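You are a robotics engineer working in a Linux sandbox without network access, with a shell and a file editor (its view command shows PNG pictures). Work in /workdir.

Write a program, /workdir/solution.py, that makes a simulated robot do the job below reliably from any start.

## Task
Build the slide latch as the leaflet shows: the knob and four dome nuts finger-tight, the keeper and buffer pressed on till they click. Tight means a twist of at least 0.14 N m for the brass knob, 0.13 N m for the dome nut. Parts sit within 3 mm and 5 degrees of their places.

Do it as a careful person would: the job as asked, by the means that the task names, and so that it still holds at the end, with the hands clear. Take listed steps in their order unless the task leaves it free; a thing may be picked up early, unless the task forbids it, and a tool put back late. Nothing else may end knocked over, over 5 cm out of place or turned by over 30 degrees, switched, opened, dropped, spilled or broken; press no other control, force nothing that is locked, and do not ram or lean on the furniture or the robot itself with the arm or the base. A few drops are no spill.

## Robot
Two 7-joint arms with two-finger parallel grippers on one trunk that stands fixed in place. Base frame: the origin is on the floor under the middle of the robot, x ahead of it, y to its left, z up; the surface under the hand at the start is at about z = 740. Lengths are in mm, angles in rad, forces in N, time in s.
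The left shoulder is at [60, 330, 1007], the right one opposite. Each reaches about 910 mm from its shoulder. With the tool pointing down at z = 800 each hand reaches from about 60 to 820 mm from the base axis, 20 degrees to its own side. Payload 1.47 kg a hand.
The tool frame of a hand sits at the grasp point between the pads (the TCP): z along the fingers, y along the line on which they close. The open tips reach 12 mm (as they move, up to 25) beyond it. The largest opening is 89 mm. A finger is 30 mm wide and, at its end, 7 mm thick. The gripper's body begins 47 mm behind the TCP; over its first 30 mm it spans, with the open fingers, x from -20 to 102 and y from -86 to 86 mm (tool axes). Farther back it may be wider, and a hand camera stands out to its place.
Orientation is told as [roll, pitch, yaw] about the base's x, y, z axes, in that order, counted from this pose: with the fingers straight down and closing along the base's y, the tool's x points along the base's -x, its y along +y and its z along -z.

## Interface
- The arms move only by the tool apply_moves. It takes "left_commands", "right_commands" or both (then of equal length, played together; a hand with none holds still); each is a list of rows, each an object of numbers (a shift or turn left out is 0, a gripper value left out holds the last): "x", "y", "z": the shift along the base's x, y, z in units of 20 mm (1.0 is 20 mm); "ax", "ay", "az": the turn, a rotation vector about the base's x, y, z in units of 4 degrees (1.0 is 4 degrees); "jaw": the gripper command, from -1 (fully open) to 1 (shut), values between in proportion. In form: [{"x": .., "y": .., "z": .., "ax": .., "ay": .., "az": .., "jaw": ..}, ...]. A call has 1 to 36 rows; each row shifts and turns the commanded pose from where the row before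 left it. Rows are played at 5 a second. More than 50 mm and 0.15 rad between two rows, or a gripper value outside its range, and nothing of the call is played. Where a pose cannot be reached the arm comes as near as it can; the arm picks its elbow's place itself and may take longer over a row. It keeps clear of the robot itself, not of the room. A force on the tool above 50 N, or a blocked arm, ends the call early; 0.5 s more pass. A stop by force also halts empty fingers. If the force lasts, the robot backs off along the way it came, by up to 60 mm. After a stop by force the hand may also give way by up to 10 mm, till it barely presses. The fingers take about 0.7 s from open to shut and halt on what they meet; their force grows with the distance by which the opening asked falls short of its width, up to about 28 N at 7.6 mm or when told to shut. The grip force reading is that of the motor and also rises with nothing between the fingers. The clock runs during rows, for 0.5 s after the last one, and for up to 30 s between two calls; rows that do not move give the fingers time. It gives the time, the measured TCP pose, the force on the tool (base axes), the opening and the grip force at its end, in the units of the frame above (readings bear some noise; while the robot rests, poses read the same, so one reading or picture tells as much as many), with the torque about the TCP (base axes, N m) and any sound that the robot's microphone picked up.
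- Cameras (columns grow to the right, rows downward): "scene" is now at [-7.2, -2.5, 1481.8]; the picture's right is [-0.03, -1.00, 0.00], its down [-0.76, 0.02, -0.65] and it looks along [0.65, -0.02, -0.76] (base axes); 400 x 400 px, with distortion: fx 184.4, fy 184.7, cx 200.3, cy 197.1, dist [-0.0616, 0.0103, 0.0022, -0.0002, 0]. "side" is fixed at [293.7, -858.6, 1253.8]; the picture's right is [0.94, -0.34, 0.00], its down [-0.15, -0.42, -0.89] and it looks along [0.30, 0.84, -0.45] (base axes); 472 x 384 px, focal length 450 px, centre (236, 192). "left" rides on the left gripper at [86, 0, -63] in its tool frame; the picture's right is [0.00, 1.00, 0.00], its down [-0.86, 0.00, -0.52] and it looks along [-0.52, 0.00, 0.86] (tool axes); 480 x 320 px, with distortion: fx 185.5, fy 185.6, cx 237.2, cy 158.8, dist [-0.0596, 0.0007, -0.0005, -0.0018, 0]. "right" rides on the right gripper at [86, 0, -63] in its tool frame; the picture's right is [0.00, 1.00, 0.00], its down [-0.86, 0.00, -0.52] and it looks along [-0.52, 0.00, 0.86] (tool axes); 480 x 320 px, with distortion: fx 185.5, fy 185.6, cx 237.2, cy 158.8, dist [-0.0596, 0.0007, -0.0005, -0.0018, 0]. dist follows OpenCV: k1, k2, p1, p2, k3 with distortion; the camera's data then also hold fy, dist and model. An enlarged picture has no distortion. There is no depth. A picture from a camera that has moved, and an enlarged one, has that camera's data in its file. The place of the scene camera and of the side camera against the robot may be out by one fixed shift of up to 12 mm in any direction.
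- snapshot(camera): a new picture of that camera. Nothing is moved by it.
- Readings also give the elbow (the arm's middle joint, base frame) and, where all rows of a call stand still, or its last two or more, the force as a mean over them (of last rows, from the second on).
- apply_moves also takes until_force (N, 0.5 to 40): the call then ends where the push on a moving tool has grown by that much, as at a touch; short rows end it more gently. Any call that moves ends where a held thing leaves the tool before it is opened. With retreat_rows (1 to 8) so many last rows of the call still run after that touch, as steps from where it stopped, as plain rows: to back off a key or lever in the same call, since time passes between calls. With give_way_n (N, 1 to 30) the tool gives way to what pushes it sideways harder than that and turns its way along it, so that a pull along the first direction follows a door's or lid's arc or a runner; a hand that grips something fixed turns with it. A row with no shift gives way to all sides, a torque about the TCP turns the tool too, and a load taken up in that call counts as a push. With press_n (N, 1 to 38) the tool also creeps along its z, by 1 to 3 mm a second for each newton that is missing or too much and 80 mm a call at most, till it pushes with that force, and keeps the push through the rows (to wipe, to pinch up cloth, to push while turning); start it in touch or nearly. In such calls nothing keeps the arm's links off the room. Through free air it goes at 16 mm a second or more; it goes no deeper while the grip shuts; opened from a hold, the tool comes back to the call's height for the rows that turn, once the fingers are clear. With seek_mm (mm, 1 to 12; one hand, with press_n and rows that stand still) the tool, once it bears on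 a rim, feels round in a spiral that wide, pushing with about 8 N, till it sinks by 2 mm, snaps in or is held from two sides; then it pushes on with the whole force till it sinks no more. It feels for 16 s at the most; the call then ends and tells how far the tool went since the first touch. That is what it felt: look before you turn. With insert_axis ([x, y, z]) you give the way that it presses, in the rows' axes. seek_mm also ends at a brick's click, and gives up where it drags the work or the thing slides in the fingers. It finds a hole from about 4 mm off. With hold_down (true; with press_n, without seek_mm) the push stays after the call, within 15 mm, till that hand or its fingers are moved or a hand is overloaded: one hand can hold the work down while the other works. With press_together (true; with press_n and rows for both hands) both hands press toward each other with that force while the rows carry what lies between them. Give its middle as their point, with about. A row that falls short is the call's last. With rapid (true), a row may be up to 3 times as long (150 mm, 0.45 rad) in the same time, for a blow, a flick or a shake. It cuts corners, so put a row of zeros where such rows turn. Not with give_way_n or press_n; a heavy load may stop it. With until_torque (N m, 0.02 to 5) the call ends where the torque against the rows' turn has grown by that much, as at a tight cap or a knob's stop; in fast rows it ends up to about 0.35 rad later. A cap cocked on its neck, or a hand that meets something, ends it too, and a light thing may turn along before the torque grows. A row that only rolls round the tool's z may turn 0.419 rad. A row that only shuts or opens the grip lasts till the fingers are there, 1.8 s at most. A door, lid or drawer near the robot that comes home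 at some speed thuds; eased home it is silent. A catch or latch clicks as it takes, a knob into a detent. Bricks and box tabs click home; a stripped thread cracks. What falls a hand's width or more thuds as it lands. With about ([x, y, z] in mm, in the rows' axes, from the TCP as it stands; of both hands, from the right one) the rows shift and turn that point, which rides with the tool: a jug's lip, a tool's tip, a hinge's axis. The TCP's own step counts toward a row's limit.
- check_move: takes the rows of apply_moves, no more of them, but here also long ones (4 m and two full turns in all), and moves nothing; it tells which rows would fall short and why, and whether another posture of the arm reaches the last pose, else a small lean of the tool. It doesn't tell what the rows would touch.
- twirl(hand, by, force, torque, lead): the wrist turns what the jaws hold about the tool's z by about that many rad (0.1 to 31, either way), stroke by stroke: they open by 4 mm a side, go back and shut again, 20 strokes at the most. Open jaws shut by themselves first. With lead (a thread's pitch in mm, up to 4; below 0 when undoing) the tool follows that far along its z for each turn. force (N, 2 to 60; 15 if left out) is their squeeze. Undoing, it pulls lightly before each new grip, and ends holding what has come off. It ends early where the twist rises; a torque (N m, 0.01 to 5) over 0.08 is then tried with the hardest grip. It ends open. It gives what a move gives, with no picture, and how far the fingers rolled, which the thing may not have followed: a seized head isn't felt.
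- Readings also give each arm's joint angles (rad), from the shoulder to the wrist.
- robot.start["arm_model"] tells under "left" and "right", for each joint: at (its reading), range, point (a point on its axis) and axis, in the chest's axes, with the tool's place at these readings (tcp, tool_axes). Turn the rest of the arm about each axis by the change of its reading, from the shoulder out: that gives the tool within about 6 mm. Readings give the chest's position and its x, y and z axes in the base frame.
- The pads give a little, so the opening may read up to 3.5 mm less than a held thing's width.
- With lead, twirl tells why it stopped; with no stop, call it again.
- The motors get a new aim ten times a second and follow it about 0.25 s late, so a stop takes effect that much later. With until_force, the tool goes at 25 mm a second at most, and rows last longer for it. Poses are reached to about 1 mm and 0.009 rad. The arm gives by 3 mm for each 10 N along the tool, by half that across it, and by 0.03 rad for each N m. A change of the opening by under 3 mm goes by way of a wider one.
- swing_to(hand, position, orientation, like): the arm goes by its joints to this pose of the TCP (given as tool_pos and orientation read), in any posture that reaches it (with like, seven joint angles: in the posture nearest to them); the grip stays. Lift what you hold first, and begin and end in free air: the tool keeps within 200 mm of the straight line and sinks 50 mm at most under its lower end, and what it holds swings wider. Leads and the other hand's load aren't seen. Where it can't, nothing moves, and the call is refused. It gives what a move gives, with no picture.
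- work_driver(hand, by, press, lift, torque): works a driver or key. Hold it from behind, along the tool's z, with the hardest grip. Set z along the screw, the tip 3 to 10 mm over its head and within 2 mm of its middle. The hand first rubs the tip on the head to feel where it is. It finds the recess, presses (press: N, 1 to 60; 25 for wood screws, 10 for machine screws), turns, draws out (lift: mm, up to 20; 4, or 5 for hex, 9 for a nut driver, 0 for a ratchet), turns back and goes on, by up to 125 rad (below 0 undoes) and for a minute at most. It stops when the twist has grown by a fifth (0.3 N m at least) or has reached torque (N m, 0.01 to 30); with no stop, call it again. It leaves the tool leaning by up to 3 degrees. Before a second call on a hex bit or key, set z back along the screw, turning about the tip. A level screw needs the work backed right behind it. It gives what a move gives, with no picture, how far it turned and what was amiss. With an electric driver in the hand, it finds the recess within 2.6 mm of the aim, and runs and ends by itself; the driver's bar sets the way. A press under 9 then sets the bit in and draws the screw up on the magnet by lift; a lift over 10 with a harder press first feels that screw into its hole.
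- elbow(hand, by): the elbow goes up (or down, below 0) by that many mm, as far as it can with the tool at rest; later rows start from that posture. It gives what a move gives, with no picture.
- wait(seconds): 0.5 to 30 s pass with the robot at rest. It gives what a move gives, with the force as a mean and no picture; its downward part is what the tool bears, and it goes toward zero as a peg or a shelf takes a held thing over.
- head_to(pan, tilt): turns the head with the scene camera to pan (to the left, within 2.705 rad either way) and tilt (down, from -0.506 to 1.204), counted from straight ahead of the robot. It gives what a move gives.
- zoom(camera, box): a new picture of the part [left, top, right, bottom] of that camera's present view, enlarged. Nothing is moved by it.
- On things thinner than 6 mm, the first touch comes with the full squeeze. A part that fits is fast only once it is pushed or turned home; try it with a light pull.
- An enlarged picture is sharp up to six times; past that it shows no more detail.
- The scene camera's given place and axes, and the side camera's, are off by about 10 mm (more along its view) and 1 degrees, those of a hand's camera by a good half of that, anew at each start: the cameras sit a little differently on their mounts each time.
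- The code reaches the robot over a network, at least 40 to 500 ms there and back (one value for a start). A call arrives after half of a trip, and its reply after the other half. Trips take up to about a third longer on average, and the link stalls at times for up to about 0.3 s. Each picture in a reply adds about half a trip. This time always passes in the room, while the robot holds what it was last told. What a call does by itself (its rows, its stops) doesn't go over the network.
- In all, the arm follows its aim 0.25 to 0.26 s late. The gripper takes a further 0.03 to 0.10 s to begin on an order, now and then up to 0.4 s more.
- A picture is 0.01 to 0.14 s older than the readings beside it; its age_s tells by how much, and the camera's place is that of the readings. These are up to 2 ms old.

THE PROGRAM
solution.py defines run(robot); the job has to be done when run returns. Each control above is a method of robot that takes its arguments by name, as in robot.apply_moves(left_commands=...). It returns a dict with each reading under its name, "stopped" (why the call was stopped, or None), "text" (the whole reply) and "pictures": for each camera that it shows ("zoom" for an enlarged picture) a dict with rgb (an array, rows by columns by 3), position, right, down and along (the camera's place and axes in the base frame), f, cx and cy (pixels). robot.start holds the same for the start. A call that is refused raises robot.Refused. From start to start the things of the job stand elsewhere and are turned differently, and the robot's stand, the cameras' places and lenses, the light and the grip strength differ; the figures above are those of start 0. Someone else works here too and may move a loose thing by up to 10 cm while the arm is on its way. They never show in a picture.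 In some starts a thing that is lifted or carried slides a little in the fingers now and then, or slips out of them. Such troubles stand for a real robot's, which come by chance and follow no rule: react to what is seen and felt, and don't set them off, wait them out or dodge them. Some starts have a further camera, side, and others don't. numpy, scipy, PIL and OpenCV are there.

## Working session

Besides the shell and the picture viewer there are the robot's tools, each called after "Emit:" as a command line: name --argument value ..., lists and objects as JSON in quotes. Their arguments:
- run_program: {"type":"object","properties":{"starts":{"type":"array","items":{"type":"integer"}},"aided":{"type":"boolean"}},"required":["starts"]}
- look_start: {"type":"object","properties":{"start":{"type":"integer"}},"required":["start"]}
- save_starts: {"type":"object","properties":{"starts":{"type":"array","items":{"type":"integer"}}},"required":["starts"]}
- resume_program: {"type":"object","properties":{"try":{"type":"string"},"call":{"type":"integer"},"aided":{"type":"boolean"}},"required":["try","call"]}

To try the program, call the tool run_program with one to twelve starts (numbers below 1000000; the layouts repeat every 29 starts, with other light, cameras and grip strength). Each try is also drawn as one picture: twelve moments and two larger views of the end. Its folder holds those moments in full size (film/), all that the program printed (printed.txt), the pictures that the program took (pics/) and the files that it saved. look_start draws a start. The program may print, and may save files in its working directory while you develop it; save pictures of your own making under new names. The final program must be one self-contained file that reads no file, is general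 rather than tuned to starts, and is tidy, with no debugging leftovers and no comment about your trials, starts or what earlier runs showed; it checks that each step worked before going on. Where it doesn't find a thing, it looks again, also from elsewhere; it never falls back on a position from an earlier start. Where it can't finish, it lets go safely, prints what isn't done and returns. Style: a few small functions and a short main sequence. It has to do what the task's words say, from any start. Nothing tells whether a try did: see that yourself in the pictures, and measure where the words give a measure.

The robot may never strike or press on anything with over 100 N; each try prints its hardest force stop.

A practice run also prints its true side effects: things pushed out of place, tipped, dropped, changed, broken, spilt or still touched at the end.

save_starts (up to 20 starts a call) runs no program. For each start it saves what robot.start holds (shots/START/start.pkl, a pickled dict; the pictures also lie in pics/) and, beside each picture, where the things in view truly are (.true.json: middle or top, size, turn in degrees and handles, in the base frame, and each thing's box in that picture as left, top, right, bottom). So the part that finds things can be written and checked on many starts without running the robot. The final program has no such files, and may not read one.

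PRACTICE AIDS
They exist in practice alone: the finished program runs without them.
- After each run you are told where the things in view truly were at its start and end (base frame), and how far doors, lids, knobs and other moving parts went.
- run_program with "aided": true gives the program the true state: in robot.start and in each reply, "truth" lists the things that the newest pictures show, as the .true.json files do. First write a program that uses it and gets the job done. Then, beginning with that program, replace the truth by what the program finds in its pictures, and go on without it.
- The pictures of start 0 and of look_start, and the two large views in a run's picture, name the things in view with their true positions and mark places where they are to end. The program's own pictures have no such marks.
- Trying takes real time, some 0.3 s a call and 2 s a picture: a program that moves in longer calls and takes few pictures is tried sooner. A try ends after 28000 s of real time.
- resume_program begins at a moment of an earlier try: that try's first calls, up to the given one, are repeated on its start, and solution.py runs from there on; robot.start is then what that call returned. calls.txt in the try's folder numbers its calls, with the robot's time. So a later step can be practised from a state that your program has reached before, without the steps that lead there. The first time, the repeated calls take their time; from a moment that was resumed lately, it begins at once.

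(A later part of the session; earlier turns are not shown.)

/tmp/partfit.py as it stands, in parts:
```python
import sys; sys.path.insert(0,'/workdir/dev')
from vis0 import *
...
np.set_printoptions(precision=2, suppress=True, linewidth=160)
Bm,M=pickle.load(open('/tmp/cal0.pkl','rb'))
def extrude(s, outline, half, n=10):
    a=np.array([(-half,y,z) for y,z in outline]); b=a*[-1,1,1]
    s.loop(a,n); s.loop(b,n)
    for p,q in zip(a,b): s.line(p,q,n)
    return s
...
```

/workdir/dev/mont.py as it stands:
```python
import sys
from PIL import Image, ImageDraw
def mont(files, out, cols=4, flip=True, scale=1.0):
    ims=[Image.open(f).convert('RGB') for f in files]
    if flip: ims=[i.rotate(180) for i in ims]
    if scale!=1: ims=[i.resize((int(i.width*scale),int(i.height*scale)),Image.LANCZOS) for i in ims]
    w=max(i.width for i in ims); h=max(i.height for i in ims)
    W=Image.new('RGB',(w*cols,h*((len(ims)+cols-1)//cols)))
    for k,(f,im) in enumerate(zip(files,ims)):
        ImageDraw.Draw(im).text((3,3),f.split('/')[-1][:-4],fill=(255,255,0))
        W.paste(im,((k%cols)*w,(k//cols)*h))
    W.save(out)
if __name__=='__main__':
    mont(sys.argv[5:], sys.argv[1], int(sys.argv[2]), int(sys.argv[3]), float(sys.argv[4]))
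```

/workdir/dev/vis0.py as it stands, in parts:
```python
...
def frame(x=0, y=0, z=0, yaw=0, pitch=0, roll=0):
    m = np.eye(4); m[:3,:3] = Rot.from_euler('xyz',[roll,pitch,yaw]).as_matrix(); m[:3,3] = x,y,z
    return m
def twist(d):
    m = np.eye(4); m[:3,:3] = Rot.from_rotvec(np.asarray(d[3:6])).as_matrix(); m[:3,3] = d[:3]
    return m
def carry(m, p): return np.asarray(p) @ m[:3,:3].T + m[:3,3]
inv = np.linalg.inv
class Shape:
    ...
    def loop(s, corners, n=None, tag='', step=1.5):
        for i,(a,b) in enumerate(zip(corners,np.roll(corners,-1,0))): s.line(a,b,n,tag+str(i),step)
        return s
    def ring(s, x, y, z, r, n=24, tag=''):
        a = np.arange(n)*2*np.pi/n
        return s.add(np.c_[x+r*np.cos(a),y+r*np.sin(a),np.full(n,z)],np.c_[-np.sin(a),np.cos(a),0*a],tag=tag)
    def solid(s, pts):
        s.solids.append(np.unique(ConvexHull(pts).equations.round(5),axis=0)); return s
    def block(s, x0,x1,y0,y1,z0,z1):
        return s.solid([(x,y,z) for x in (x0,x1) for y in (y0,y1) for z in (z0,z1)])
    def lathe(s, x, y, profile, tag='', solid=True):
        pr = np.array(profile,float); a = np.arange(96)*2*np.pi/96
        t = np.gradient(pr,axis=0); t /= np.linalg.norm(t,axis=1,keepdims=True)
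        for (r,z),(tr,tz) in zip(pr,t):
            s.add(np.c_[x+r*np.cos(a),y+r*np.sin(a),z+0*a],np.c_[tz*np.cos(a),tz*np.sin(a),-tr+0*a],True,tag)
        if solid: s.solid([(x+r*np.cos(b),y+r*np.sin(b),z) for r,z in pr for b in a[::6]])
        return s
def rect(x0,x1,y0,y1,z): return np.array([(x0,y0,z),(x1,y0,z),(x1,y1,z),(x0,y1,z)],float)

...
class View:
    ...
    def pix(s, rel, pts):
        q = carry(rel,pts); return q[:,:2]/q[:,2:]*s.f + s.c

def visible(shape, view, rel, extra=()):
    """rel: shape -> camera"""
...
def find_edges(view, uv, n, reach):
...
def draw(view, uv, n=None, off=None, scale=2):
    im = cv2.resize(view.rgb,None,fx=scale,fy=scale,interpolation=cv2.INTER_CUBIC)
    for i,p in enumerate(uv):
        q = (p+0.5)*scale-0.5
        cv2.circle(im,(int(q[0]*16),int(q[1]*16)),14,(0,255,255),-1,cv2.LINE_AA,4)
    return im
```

Emit:
run_program --starts '[0]'

```text
start 0: the program ran to its end; ended at 180 s after 138 calls; force stops 0; side effects: none; picture: runs/005_start0/film.png
truly, at the start (base frame, mm): nylon liner middle [495.0, -68.0, 748.0], turned -167.0 degrees; bolt guide middle [716.0, 259.0, 751.0], turned -80.0 degrees; nylon liner middle [610.0, 223.0, 748.0], turned -26.0 degrees; bolt guide middle [467.0, 253.0, 751.0], turned -43.0 degrees; slide bar middle [531.0, 64.0, 748.0], turned -3.0 degrees; brass knob middle [578.0, -161.0, 760.0], turned 136.0 degrees; dome nut middle [737.0, -402.0, 749.0], turned -113.0 degrees; dome nut middle [532.0, -271.0, 749.0], turned 36.0 degrees; dome nut middle [454.0, -375.0, 749.0], turned -82.0 degrees; dome nut middle [767.0, -38.0, 749.0], turned -167.0 degrees; brass keeper middle [634.0, -304.0, 751.0], turned -136.0 degrees; rubber buffer middle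 [500.0, -149.0, 749.0], turned 167.0 degrees; cracked wheel middle [595.0, 330.0, 751.0], turned -90.0 degrees
truly, at the end (base frame, mm): nylon liner middle [495.0, -68.0, 748.0], turned -167.0 degrees; bolt guide middle [716.0, 259.0, 751.0], turned -80.0 degrees; nylon liner middle [610.0, 223.0, 748.0], turned -26.0 degrees; bolt guide middle [467.0, 253.0, 751.0], turned -43.0 degrees; slide bar middle [531.0, 64.0, 748.0], turned -3.0 degrees; brass knob middle [578.0, -161.0, 760.0], turned 136.0 degrees; dome nut middle [737.0, -402.0, 749.0], turned -113.0 degrees; dome nut middle [532.0, -271.0, 749.0], turned 36.0 degrees; dome nut middle [454.0, -375.0, 749.0], turned -82.0 degrees; dome nut middle [767.0, -38.0, 749.0], turned -167.0 degrees; brass keeper middle [634.0, -304.0, 751.0], turned -136.0 degrees; rubber buffer middle [500.0, -149.0, 749.0], turned 167.0 degrees; leaflet middle [933.0, -84.0, 873.0], turned -96.0 degrees; cracked wheel middle [595.0, 330.0, 751.0], turned -90.0 degrees; combination spanner middle [510.0, 495.0, 757.0], turned -90.0 degrees; spanner rest middle [510.0, 495.0, 747.0], turned -90.0 degrees
F [-0.8, 0.7, 0.1] T [-0.01, -0.03, -0.01] w 22.3 0.0 stopped in row 8 (right hand): the force on the tool changed by as much as was asked; the commanded pose now lies on the row's line, as far along as the tool got
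STOP stopped in row 10 (right hand): the force on the tool changed by as much as was asked; the commanded pose now lies on the row's line, as far along as the tool got
touch 0.5 -0.3 t 161.9 [440.6, -248.4, 768.6] [0.005, -0.295, -1.571] F [-0.2, 0.0, 0.2] T [0.0, -0.01, 0.0] w 22.3 0.2 stopped in row 10 (right hand): the force on the tool changed by as much as was asked; the commanded pose now lies on the row's line, as far along as the tool got
STOP stopped in row 7 (right hand): the force on the tool changed by as much as was asked; the commanded pose now lies on the row's line, as far along as the tool got
touch 0.5 -0.5 t 167.2 [440.7, -250.1, 769.6] [-0.005, -0.501, -1.569] F [0.0, 0.6, 1.1] T [0.02, 0.02, 0.01] w 22.3 0.0 stopped in row 7 (right hand): the force on the tool changed by as much as was asked; the commanded pose now lies on the row's line, as far along as the tool got
clock: 168.0
left_tool_pos: [330.5, 199.1, 960.6]
left_orientation: [-0.007, -0.897, 0.004]
left_contact_force: [0.6, -0.2, 0.2]
left_ft_torque: [0.01, 0.02, -0.02]
left_width: 88.9
left_finger_force: 0.1
left_joint angles: [1.089, -1.281, -0.323, 3.143, -1.274, 1.014, -1.63]
left_elbow: [-48.7, 573.5, 1140.4]
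right_tool_pos: [440.4, -250.5, 783.8]
right_orientation: [-0.003, -0.499, -1.569]
right_contact_force: [-0.1, 0.2, -0.3]
right_ft_torque: [-0.03, 0.01, -0.02]
right_width: 22.3
right_finger_force: 0.1
right_joint angles: [0.569, 0.234, -0.157, 2.363, -0.569, 0.85, -0.714]
right_elbow: [162.9, -271.8, 1281.0]
right joints allow a turn about the tool's z of: [4.887, -2.443]
chest position: [-0.0, -0.2, 1007.0]
chest axes: [[1.0, 0.0, -0.0001], [0.0, 1.0, 0.0], [0.0001, 0.0, 1.0]]
head pan, tilt: [-0.026, 0.867]
STOP stopped in row 22 (right hand): the force on the tool changed by as much as was asked; the commanded pose now lies on the row's line, as far along as the tool got
base t 177.4 [606.8, -30.2, 779.7] [-0.005, 0.002, -1.567] F [-0.6, -1.0, 0.7] T [0.0, -0.04, 0.0] w 0.0 20.9 stopped in row 22 (right hand): the force on the tool changed by as much as was asked; the commanded pose now lies on the row's line, as far along as the tool got
base t 178.4 [606.7, -30.2, 779.8] [0.003, 0.002, -1.568] F [-0.5, 0.7, 0.1] T [0.0, 0.03, -0.02] w 0.0 20.8 None
```

```bash
cd /workdir/runs/005_start0; grep -E '^(touch|jaw| t)' printed.txt | cut -c1-130; grep -A3 -i 'row' printed.txt | head -5 | cut -c1-300; python3 ../../dev/mont.py /tmp/m.png 4 1 1 liner_{0,1}.png buffer_0.png nut_0.png knob_0.png keeper_{0,1}.png bar_1.png guide_{0,1}.png fl_0_{0.2,0.5}.png fl_-1.57_{-1,0.2,0.5}.png fl_0_-1.png
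```

```text
 t 69.6 [410.3, 230.6, 846.6] [0.0, -0.548, 0.398] F [0.0, -0.2, 1.0] T [0.01, -0.01, -0.03] w 88.7 0.1 None
 t 73.1 [412.4, 285.0, 844.2] [0.0, -0.506, -0.545] F [0.2, 0.2, 0.3] T [0.01, 0.01, -0.01] w 88.7 0.1 None
 t 76.2 [472.5, 248.4, 851.8] [0.005, 0.192, -0.702] F [0.0, -0.6, 0.0] T [-0.03, -0.01, -0.01] w 88.7 0.0 None
 t 83.8 [330.3, 198.6, 960.9] [-0.005, -0.901, 0.004] F [0.1, 0.2, 0.6] T [0.02, -0.01, -0.01] w 88.9 0.1 None
 t 85.9 [480.3, 169.7, 930.1] [0.0, 0.0, 0.0] F [-1.0, -0.1, -0.1] T [0.04, -0.02, 0.0] w 88.7 0.1 None
jaw -1 t 88.7 [501.7, 199.2, 928.5] [0.0, 0.0, -0.002] F [-0.1, -0.6, 0.0] T [0.05, 0.01, 0.0] w 88.7 0.0 None
jaw 0.2 t 91.1 [501.7, 199.9, 928.7] [0.0, 0.0, -0.002] F [-0.7, -0.8, -0.2] T [-0.02, 0.01, 0.01] w 35.4 0.1 None
jaw 0.5 t 93.4 [501.8, 199.9, 928.7] [0.0, 0.0, -0.002] F [0.7, -0.4, -0.3] T [0.0, 0.04, 0.0] w 22.5 0.1 None
jaw -1 t 99.1 [498.8, 199.8, 930.7] [-0.002, 0.001, -1.572] F [-0.3, -0.4, -0.2] T [0.02, 0.03, 0.0] w 88.3 0.1 None
jaw 0.2 t 101.6 [498.8, 199.8, 930.7] [-0.002, 0.001, -1.572] F [-0.4, 0.1, 0.3] T [-0.02, 0.0, 0.01] w 35.6 0.0 None
jaw 0.5 t 103.9 [498.8, 199.8, 930.7] [-0.002, 0.001, -1.572] F [-0.8, -0.4, 0.6] T [-0.01, 0.01, -0.02] w 22.9 0.1 None
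touch 0.5 0 t 111.8 [440.5, -251.4, 765.4] [0.0, -0.003, -1.571] F [-0.5, 0.0, 0.2] T [0.0, 0.02, -0.03] w 22.9 0.0 stopped in row
touch 0.2 0 t 118.1 [440.7, -248.9, 764.5] [0.002, 0.005, -1.571] F [1.3, 0.5, 0.0] T [-0.01, 0.01, 0.0] w 35.6 0.1 stopped in row
touch 0.62 0 t 124.3 [439.9, -250.1, 765.2] [0.002, -0.003, -1.569] F [0.9, 0.1, -0.4] T [-0.03, -0.02, 0.0] w 16.6 0.1 stopped in
touch 0 0 t 131.1 [439.5, -250.7, 763.9] [-0.007, -0.003, -1.569] F [0.2, -0.3, -0.3] T [0.0, 0.0, 0.0] w 44.7 0.0 stopped in row 
touch -0.5 0 t 138.6 [440.7, -249.9, 759.7] [0.0, 0.005, -1.571] F [0.2, -0.2, -0.1] T [0.03, 0.01, 0.0] w 66.9 0.1 stopped in row
touch 0.5 0.15 t 144.8 [439.8, -250.5, 767.3] [-0.004, 0.147, -1.571] F [-0.3, 0.1, 0.5] T [0.02, 0.02, -0.03] w 22.3 0.1 stopped 
touch 0.5 0.3 t 150.3 [440.7, -250.6, 768.6] [0.0, 0.3, -1.569] F [-0.8, 0.0, -0.4] T [0.04, 0.0, 0.0] w 22.3 0.0 stopped in row 9
touch 0.5 0.5 t 155.5 [441.5, -249.6, 769.3] [-0.001, 0.498, -1.571] F [-0.8, 0.7, 0.1] T [-0.01, -0.03, -0.01] w 22.3 0.0 stopped
touch 0.5 -0.3 t 161.9 [440.6, -248.4, 768.6] [0.005, -0.295, -1.571] F [-0.2, 0.0, 0.2] T [0.0, -0.01, 0.0] w 22.3 0.2 stopped in
touch 0.5 -0.5 t 167.2 [440.7, -250.1, 769.6] [-0.005, -0.501, -1.569] F [0.0, 0.6, 1.1] T [0.02, 0.02, 0.01] w 22.3 0.0 stopped i
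left hand would fall short: row 7, 8, 9, 10, 11, 12, 13 (row 7: joint 2, 7 at its end (1 is at the shoulder); short by 9.0 mm and 0.035 rad; another posture of the arm reaches the last pose)
 t 83.8 [330.3, 198.6, 960.9] [-0.005, -0.901, 0.004] F [0.1, 0.2, 0.6] T [0.02, -0.01, -0.01] w 88.9 0.1 None
 t 85.9 [480.3, 169.7, 930.1] [0.0, 0.0, 0.0] F [-1.0, -0.1, -0.1] T [0.04, -0.02, 0.0] w 88.7 0.1 None
jaw -1 t 88.7 [501.7, 199.2, 928.5] [0.0, 0.0, -0.002] F [-0.1, -0.6, 0.0] T [0.05, 0.01, 0.0] w 88.7 0.0 None
--
```

View /tmp/m.png

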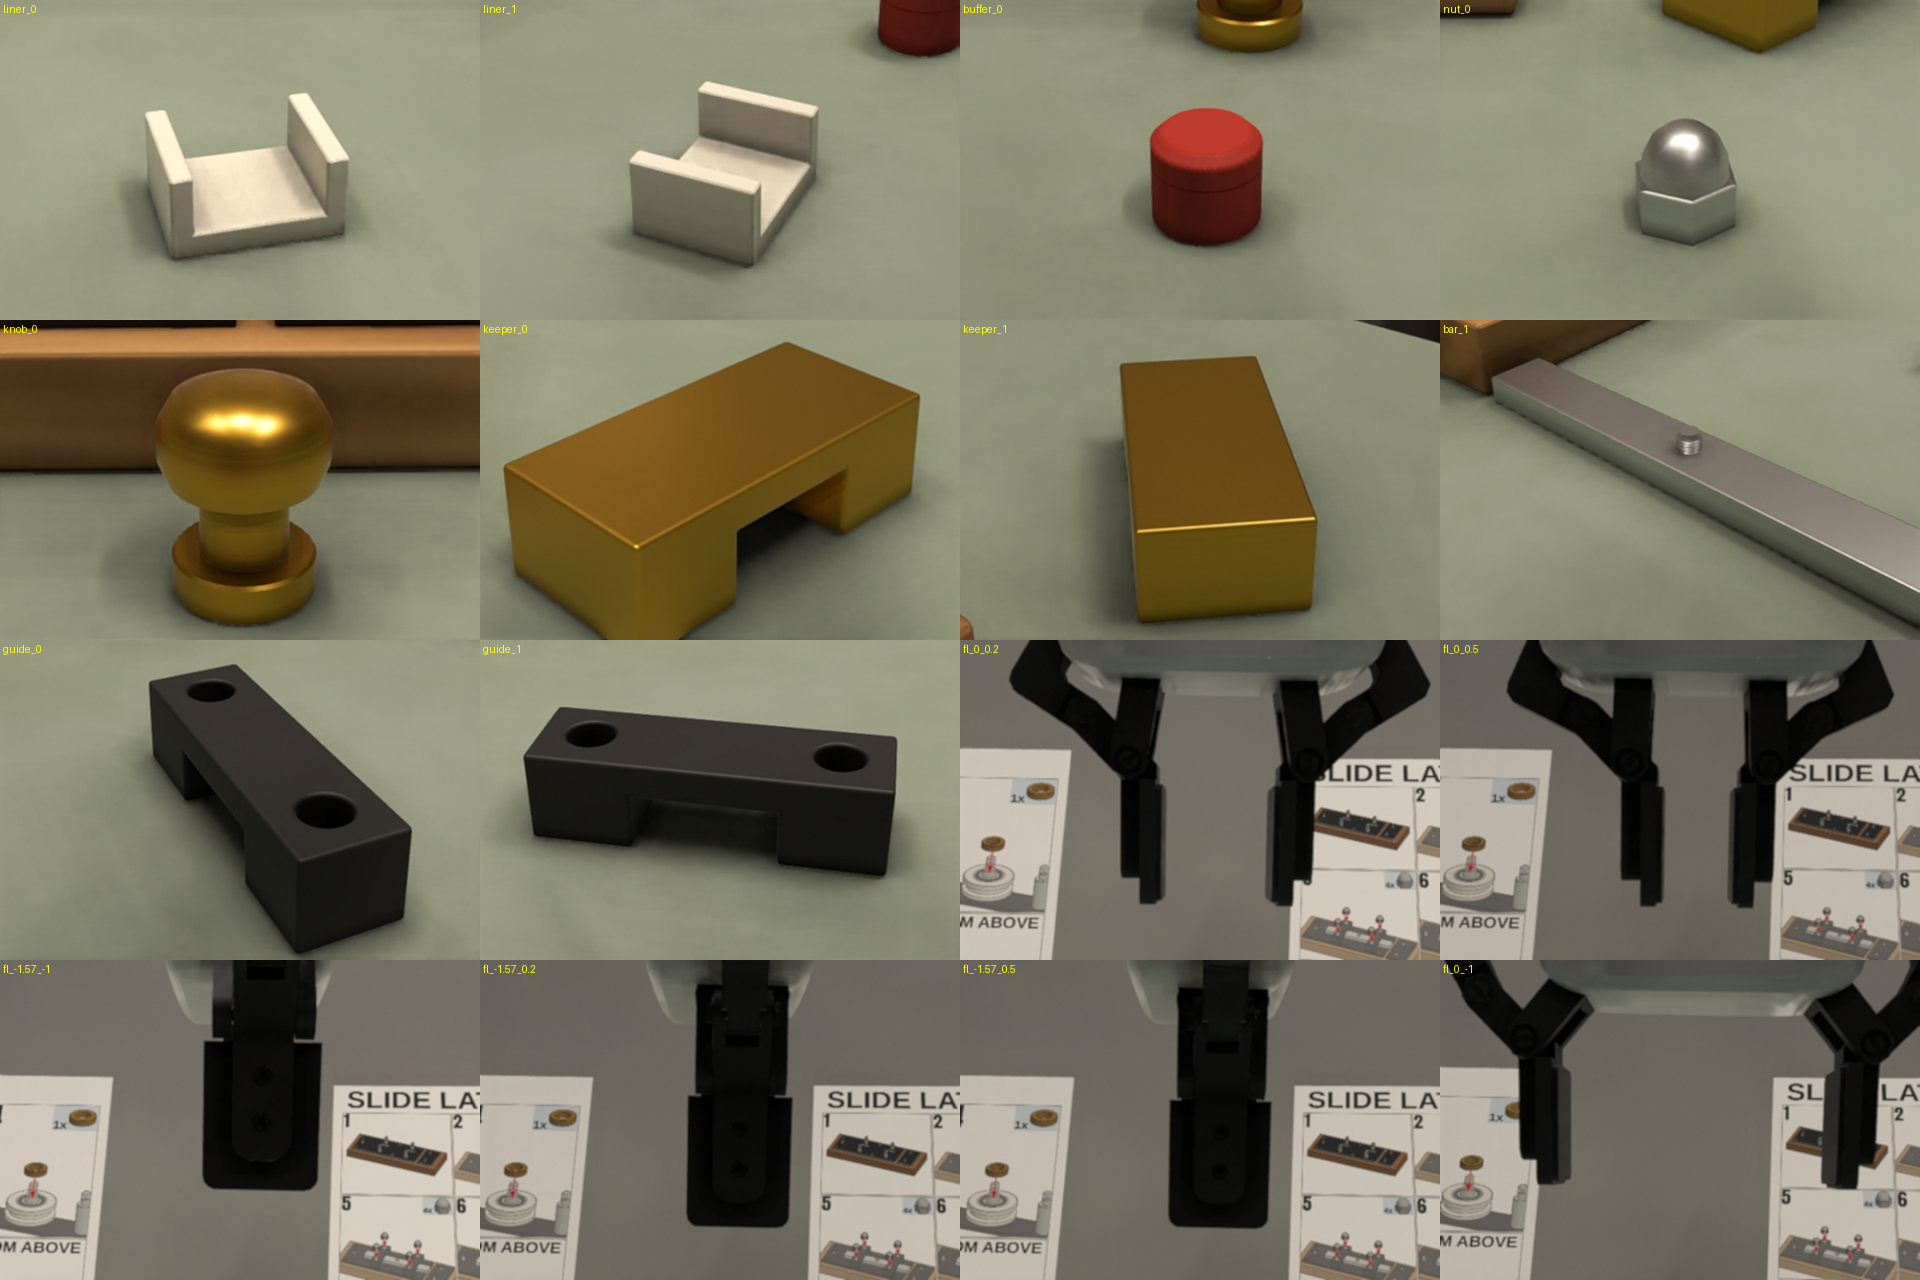

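```bash
cd /workdir; cat > /tmp/partfit2.py <<'EOF'
import sys; sys.path.insert(0,'/workdir/dev')
from vis0 import *
import pickle
from PIL import Image
np.set_printoptions(precision=2, suppress=True, linewidth=160)
Bm,M=pickle.load(open('/tmp/cal0.pkl','rb'))
src=open('/tmp/partfit.py').read()
exec(src[src.index('def extrude'):src.index('jobs=')])
from scipy.interpolate import CubicSpline
def knob(d):
    zs=[20,22,25,28,31,34,37,39]; rs=[d[f'r{i}'] for i in range(8)]; cs=CubicSpline(zs,rs); z=np.linspace(20,39,24)
    s=Shape(); s.lathe(0,0,np.c_[cs(z),z]); s.lathe(0,0,[(d['n'],z) for z in np.linspace(8,19,6)])
    s.ring(0,0,0,d['fr'],40).ring(0,0,d['fh'],d['fr'],40).lathe(0,0,[(d['fr'],z) for z in np.linspace(0,d['fh'],3)])
    return s
jobs=[('liner',liner,dict(w=15.5,i=11.5,f=4,h=16,l=12),(495,-68,-167)),
('keeper',bridge,dict(w=35,i=13,f=14,h=22,l=17),(634,-304,-136)),
('bar',bar,dict(w=11,h=10,l=85,u=0,t=16,r=3),(531,64,-3+90)),
('nut',nut,dict(af=17,h=8,r=8,c=11,rz=8),(532,-271,36)),
('knob',knob,dict(r0=9,r1=11.5,r2=13.8,r3=15,r4=15,r5=14,r6=11.5,r7=8,n=7.5,fr=12.5,fh=7),(578,-161,0)),
('buffer',buffer,dict(r=10,h=18,h1=16,r2=8),(500,-149,0)),
('guide',bridge,dict(w=40,i=16,f=13,h=22,l=12,v=28,r=5.6),(467,253,-43))]
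def bar(d):
    s=Shape(); w,h,l=d['w'],d['h'],d['l']
    extrude(s,[(-l,0),(l,0),(l,h),(-l,h)],w,30); s.ring(0,d['u'],d['t'],d['r'])
    return s.block(-w,w,-l,l,0,h)
jobs[2]=('bar',bar)+jobs[2][2:]
ims=[]
for name,fn,D,(px,py,yaw) in jobs:
    V=[View(pickle.load(open(f'/workdir/runs/005_start0/{name}_{k}.pkl','rb'))) for k in (0,1,2)]
    keys=list(D); xp=np.r_[px,py,740,np.radians(yaw),[D[k] for k in keys]]; x=xp.copy()
    for it,reach in enumerate([2,1.5,1,1,1,1,.8,.8,.6,.6,.5,.5]):
        d=dict(zip(keys,x[4:])); S=fn(d); Ps=[fn({**d,k:d[k]+.05}).pts for k in keys]; A=[];b=[];per=[]
        for v in V:
            W=inv(v.cam@M); rel=W@frame(*x[:4]); idx,uv,n=visible(S,v,rel)
            sc=v.f/carry(rel,[[0,0,0]])[0,2]; off,st=find_edges(v,uv,n,max(2,reach*sc))
            J=[((v.pix(W@frame(*(x[:4]+np.eye(4)[i]*1e-3)),S.pts[idx])-uv)*n).sum(1)/1e-3 for i in range(4)]
            J+=[((v.pix(rel,P[idx])-uv)*n).sum(1)/.05 for P in Ps]
            w=np.sqrt((st>2)/(1+(off/sc/(reach/2))**2)**2)/0.3
            A.append(np.array(J).T/sc*w[:,None]); b.append(off/sc*w); per.append(np.median(np.abs(off/sc)))
        sg=np.r_[5,5,0.05,0.1,[0.01 if it<3 else 1]*len(keys)]
        A.append(np.diag(1/sg)); b.append((xp-x)/sg)
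        x=x+np.linalg.lstsq(np.vstack(A),np.concatenate(b),rcond=None)[0]
    d=dict(zip(keys,x[4:]))
    print(name,x[:3],np.degrees(x[3]).round(1),np.array(per),{k:round(float(v),2) for k,v in d.items()})
    v=V[1 if name in('guide','bar') else 0]; ims.append(draw(v,visible(fn(d),v,inv(v.cam@M)@frame(*x[:4]))[1])[::-1,::-1][:,160:800])
ims.append(ims[0]*0)
Image.fromarray(np.vstack([np.hstack(ims[:4]),np.hstack(ims[4:])])).resize((1600,800)).save('/tmp/m.png')
# camera in the tool frame, as given
import glob
L=[]
for f in glob.glob('/workdir/runs/00[45]_start0/*_[012].pkl'):
    p=pickle.load(open(f,'rb'))
    if 'tool' in p:
        T=np.eye(4); T[:3,:3]=p['tool'][1]; T[:3,3]=p['tool'][0]; L.append(inv(T)@View(p).cam)
np.set_printoptions(precision=4); print(np.mean(L,0), np.std(L,0), len(L))
EOF
python3 /tmp/partfit2.py
```

```text
liner [493.38 -67.83 740.03] -167.2 [0.08 0.16 0.17] {'w': 15.41, 'i': 11.62, 'f': 4.15, 'h': 15.11, 'l': 11.89}
keeper [ 633.2  -303.58  739.95] -136.0 [0.18 0.13 0.03] {'w': 34.61, 'i': 13.42, 'f': 13.91, 'h': 21.05, 'l': 16.84}
bar [530.42  64.05 739.98] 86.8 [0.19 0.08 0.17] {'w': 10.82, 'h': 9.72, 'l': 84.19, 'u': 0.24, 't': 16.28, 'r': 2.81}
nut [ 530.87 -271.36  740.01] 36.2 [0.04 0.06 0.17] {'af': 17.09, 'h': 8.12, 'r': 7.83, 'c': 9.85, 'rz': 8.52}
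knob [ 577.51 -160.78  739.98] 0.7 [0.14 0.12 0.14] {'r0': 9.36, 'r1': 12.96, 'r2': 14.77, 'r3': 14.92, 'r4': 14.86, 'r5': 14.02, 'r6': 12.05, 'r7': 7.33, 'n': 8.01, 'fr': 12.94, 'fh': 7.77}
buffer [ 498.75 -149.1   739.97] 0.9 [0.1 0.1 0.1] {'r': 9.99, 'h': 17.45, 'h1': 15.37, 'r2': 7.86}
guide [466.25 253.1  739.97] -42.9 [0.1  0.12 0.17] {'w': 39.83, 'i': 16.27, 'f': 12.84, 'h': 21.24, 'l': 11.65, 'v': 28.05, 'r': 5.78}
[[ -0.0013  -0.8558  -0.5173  86.5876]
 [  1.      -0.0007  -0.0014  -0.0872]
 [  0.0008  -0.5174   0.8558 -62.738 ]
 [  0.       0.       0.       1.    ]] [[0.0007 0.0005 0.0009 0.7193]
 [0.     0.0008 0.0011 0.5317]
 [0.0012 0.0009 0.0005 0.3255]
 [0.     0.     0.     0.    ]] 46
```

View /tmp/m.png

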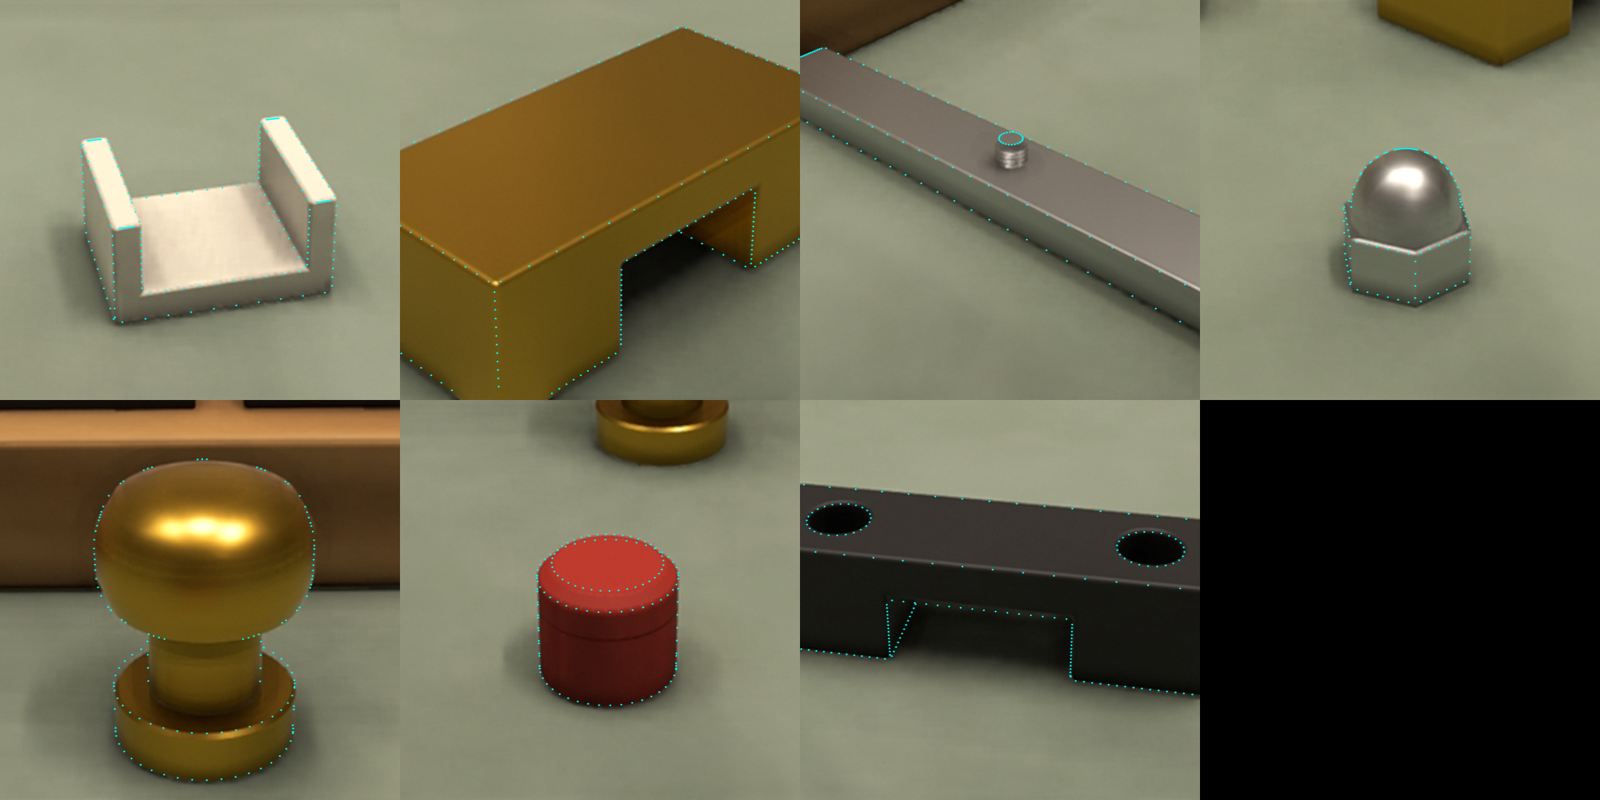

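```bash
cd /workdir; cat > /tmp/c2.py <<'EOF'
import sys; sys.path.insert(0,'/workdir/dev')
from vis0 import *
import pickle, glob
np.set_printoptions(precision=2, suppress=True, linewidth=160)
C0=np.eye(4); C0[:3,:3]=np.array([[0,1,0],[-0.8557,0,-0.5175],[-0.5175,0,0.8557]]).T; C0[:3,3]=86,0,-63
for f in sorted(glob.glob('/workdir/runs/004_start0/v*_0.pkl'))+sorted(glob.glob('/workdir/runs/005_start0/*_[012].pkl'))[:14]:
    p=pickle.load(open(f,'rb'))
    if 'tool' in p:
        T=np.eye(4); T[:3,:3]=p['tool'][1]; T[:3,3]=p['tool'][0]; T2=View(p).cam@inv(C0)
        print(f[-14:], p['hand'], 'world diff',T2[:3,3]-T[:3,3], 'tool diff',(inv(T)@T2)[:3,3], Rot.from_matrix((inv(T)@T2)[:3,:3]).as_rotvec()*1000)
for s in range(8):
    st=pickle.load(open(f'shots/{s}/start.pkl','rb'))
    print(s,[np.array(st['pictures'][h]['position'])-st[h+'_tool_pos'] for h in('left','right')], [st['pictures'][h]['along'].round(4).tolist() for h in('left','right')], st['pictures']['left']['f'], st['pictures']['right']['f'])
EOF
python3 /tmp/c2.py
```

```text
tart0/v0_0.pkl right world diff [-1.22 -0.21 -0.62] tool diff [ 1.22 -0.21  0.62] [1.6  0.22 1.25]
tart0/v1_0.pkl right world diff [-1.2   0.05 -0.34] tool diff [1.06 0.05 0.64] [1.21 0.71 2.75]
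tart0/v2_0.pkl right world diff [-1.16  0.43 -0.24] tool diff [ 0.43 -1.16  0.23] [ 0.02 -1.56  0.79]
tart0/v3_0.pkl right world diff [-0.69  0.22 -0.43] tool diff [ 0.03 -0.69  0.49] [-0.86 -1.31  1.15]
tart0/v4_0.pkl right world diff [-0.94  0.13 -0.65] tool diff [-0.93 -0.13  0.65] [-0.89  1.42  0.28]
tart0/v5_0.pkl right world diff [-0.66  0.34 -0.44] tool diff [-0.62  0.41  0.44] [-0.83  1.93  1.88]
tart0/v6_0.pkl right world diff [-0.74  0.12 -0.29] tool diff [-0.2   0.74  0.25] [-0.16  1.43  1.  ]
art0/bar_0.pkl right world diff [-1.3  -0.16 -0.57] tool diff [ 1.41 -0.16 -0.18] [ 3.39 -1.16  0.81]
art0/bar_1.pkl right world diff [-1.31  0.26 -0.35] tool diff [ 1.06 -0.86 -0.19] [ 0.5  -0.82  1.4 ]
art0/bar_2.pkl right world diff [-1.2   0.31 -0.13] tool diff [ 0.95 -0.74  0.32] [-0.25 -0.43  2.39]
0/buffer_0.pkl right world diff [-0.96  0.12 -0.46] tool diff [ 1.06  0.12 -0.11] [1.43 0.99 0.89]
0/buffer_1.pkl right world diff [-1.2   0.34 -0.43] tool diff [ 1.09 -0.74 -0.11] [ 1.59 -0.07  1.09]
0/buffer_2.pkl right world diff [-1.    0.4  -0.41] tool diff [ 0.83 -0.53  0.59] [1.65 0.6  0.28]
t0/guide_0.pkl right world diff [-1.33  0.25 -0.48] tool diff [ 1.21  0.75 -0.18] [1.67 0.1  0.26]
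t0/guide_1.pkl right world diff [-1.16  0.1  -0.17] tool diff [ 1.   -0.51 -0.36] [ 1.2  -0.47  1.38]
t0/guide_2.pkl right world diff [-0.94  0.35 -0.45] tool diff [ 0.84 -0.34  0.62] [ 1.09 -0.01  1.35]
0/keeper_0.pkl right world diff [-1.28  0.2  -0.72] tool diff [ 1.47  0.2  -0.05] [2.36 0.52 1.32]
0/keeper_1.pkl right world diff [-1.23  0.25 -0.39] tool diff [ 1.02 -0.81 -0.13] [ 2.17 -1.5   1.02]
0/keeper_2.pkl right world diff [-1.27  0.22 -0.36] tool diff [ 0.87 -0.85  0.54] [-0.42 -0.76  2.11]
rt0/knob_0.pkl right world diff [-1.04  0.06 -0.5 ] tool diff [ 1.15  0.06 -0.12] [0.56 0.53 0.61]
rt0/knob_1.pkl right world diff [-1.16  0.41 -0.53] tool diff [ 1.17 -0.66 -0.03] [ 2.22 -0.34  1.85]
0 [array([-86.7,   0.2,  63.1]), array([-87.2,   0.2,  62.6])] [[0.5172, -0.0017, -0.8558], [0.5175, -0.0019, -0.8557]] 185.5 185.5
1 [array([-86.4,  -0.2,  63.1]), array([-87. ,   0. ,  62.6])] [[0.5178, 0.0008, -0.8555], [0.5179, 0.001, -0.8554]] 185.5 185.5
2 [array([-86.1,   0. ,  63.1]), array([-85.4,  -0.4,  62.5])] [[0.5166, -0.0002, -0.8563], [0.5164, -0.0006, -0.8564]] 185.5 185.5
3 [array([-86. ,   0.3,  63.4]), array([-86.4,   1. ,  62.6])] [[0.5168, -0.0006, -0.8561], [0.5174, -0.0011, -0.8558]] 185.5 185.5
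4 [array([-86.2,   0. ,  63.1]), array([-87.3,  -0.3,  62.5])] [[0.5175, 0.0008, -0.8557], [0.5173, 0.0004, -0.8558]] 185.5 185.5
5 [array([-85.4,  -0.2,  62. ]), array([-85.3,  -0.5,  62.5])] [[0.5178, -0.0005, -0.8556], [0.5186, -0.0009, -0.855]] 185.5 185.5
6 [array([-86.1,   0.1,  63.2]), array([-85.5,  -0.2,  62.3])] [[0.5179, -0.0007, -0.8554], [0.5186, -0.0011, -0.8551]] 185.5 185.5
7 [array([-86.3,  -0.1,  63.1]), array([-87.4,   0.1,  62.5])] [[0.5179, 0.0, -0.8554], [0.519, -0.0004, -0.8548]] 185.5 185.5
```

```bash
cd /workdir; cat > /tmp/c3.py <<'EOF'
import sys; sys.path.insert(0,'/workdir/dev')
from vis0 import *
import pickle
np.set_printoptions(precision=3, suppress=True, linewidth=160)
C0=np.eye(4); C0[:3,:3]=Rot.from_matrix(np.array([[0,1,0],[-0.8557,0,-0.5175],[-0.5175,0,0.8557]]).T).as_matrix(); C0[:3,3]=86,0,-63
def base(which):
    s=Shape()
    if 'w' in which: s.loop(rect(-149.8,149.8,-54.8,54.8,-6.3),30)
    if 'p' in which: s.loop(rect(-135,80,-43,43,0),30).loop(rect(86,135,-43,43,0),20)
    for a in (-1,1):
        for b in (-1,1):
            s.ring(45*a,28*b,30,4); s.solid([(45*a+5*np.cos(t),28*b+5*np.sin(t),z) for t in np.arange(16)*np.pi/8 for z in (0,29)])
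        s.ring(-125,32*a,0.7,3.9).ring(0,34*a,0.7,3.9).ring(108,25*a,10,2.1,12)
    return s.ring(-116,0,10,2.1,12)
for mode in ('given','tool','mixed'):
  for which,js in (('',(0,1,2)),('wp',(0,1,2)),('',('all',))):
    S=base(which)
    V=[View(pickle.load(open(f'/workdir/runs/004_start0/v{i}_{j}.pkl','rb'))) for i in range(7) for j in js]
    for v in V:
        T=np.eye(4); T[:3,:3]=v.p['tool'][1]; T[:3,3]=v.p['tool'][0]
        if mode=='mixed': T[:3,:3]=v.cam[:3,:3]@C0[:3,:3].T
        if mode!='given': v.cam=T@C0
    xp=np.r_[674.2,-80,773.7,-1.573,2,2.4,0.3,0.001,-0.006,0.009]; x=xp.copy()
    for it,reach in enumerate([2,1.5,1,1,.8,.6,.5,.5]):
        A=[];b=[];per=[]
        for v in V:
            f=lambda x: inv(v.cam@twist(x[4:]))@frame(*x[:4]); rel=f(x); idx,uv,n=visible(S,v,rel)
            if len(idx)<5: continue
            sc=v.f/carry(rel,[[0,0,0]])[0,2]; off,st=find_edges(v,uv,n,max(2,reach*sc))
            J=[((v.pix(f(x+np.eye(10)[i]*1e-4),S.pts[idx])-uv)*n).sum(1)/1e-4 for i in range(10)]
            w=np.sqrt((st>5)/(1+(off/sc/(reach/2))**2)**2)/0.3
            A.append(np.array(J).T/sc*w[:,None]); b.append(off/sc*w); per.append(np.linalg.lstsq(n*w[:,None],off/sc*w,rcond=None)[0])
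        x=x+np.linalg.lstsq(np.vstack(A),np.concatenate(b),rcond=None)[0]
    print(mode,which,js,x[:3],x[3]*57.3,x[4:7],x[7:]*1000,'rms shift',np.sqrt(np.mean(np.square(per))).round(3))
EOF
python3 /tmp/c3.py
```

```text
given  (0, 1, 2) [674.144 -80.044 773.792] -90.16653394622342 [2.086 2.373 0.431] [ 0.542 -6.498  9.469] rms shift 0.063
given wp (0, 1, 2) [674.18  -80.098 773.715] -90.17743975357365 [2.006 2.265 0.488] [ 0.206 -6.136  9.892] rms shift 0.053
given  ('all',) [674.123 -80.05  773.285] -90.12295355876007 [2.049 1.982 0.854] [-0.229 -6.388  8.822] rms shift 0.04
tool  (0, 1, 2) [674.944 -79.969 774.691] -89.89386320534663 [1.969 2.634 0.155] [ 1.666 -6.286  5.956] rms shift 0.071
tool wp (0, 1, 2) [674.976 -79.936 774.541] -89.90587751523576 [1.941 2.423 0.161] [ 0.917 -6.102  6.308] rms shift 0.061
tool  ('all',) [674.943 -79.981 774.279] -89.92563382269208 [1.984 2.208 0.436] [ 0.694 -6.517  6.462] rms shift 0.036
mixed  (0, 1, 2) [674.985 -80.169 774.356] -89.97214527371924 [1.826 2.375 0.37 ] [ 0.853 -5.536  6.203] rms shift 0.07
mixed wp (0, 1, 2) [675.005 -80.178 774.251] -89.9826149511837 [1.802 2.255 0.348] [ 0.466 -5.41   6.529] rms shift 0.051
mixed  ('all',) [674.983 -80.198 773.891] -90.00998843211543 [1.858 2.008 0.722] [ 0.187 -5.777  6.952] rms shift 0.035
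```

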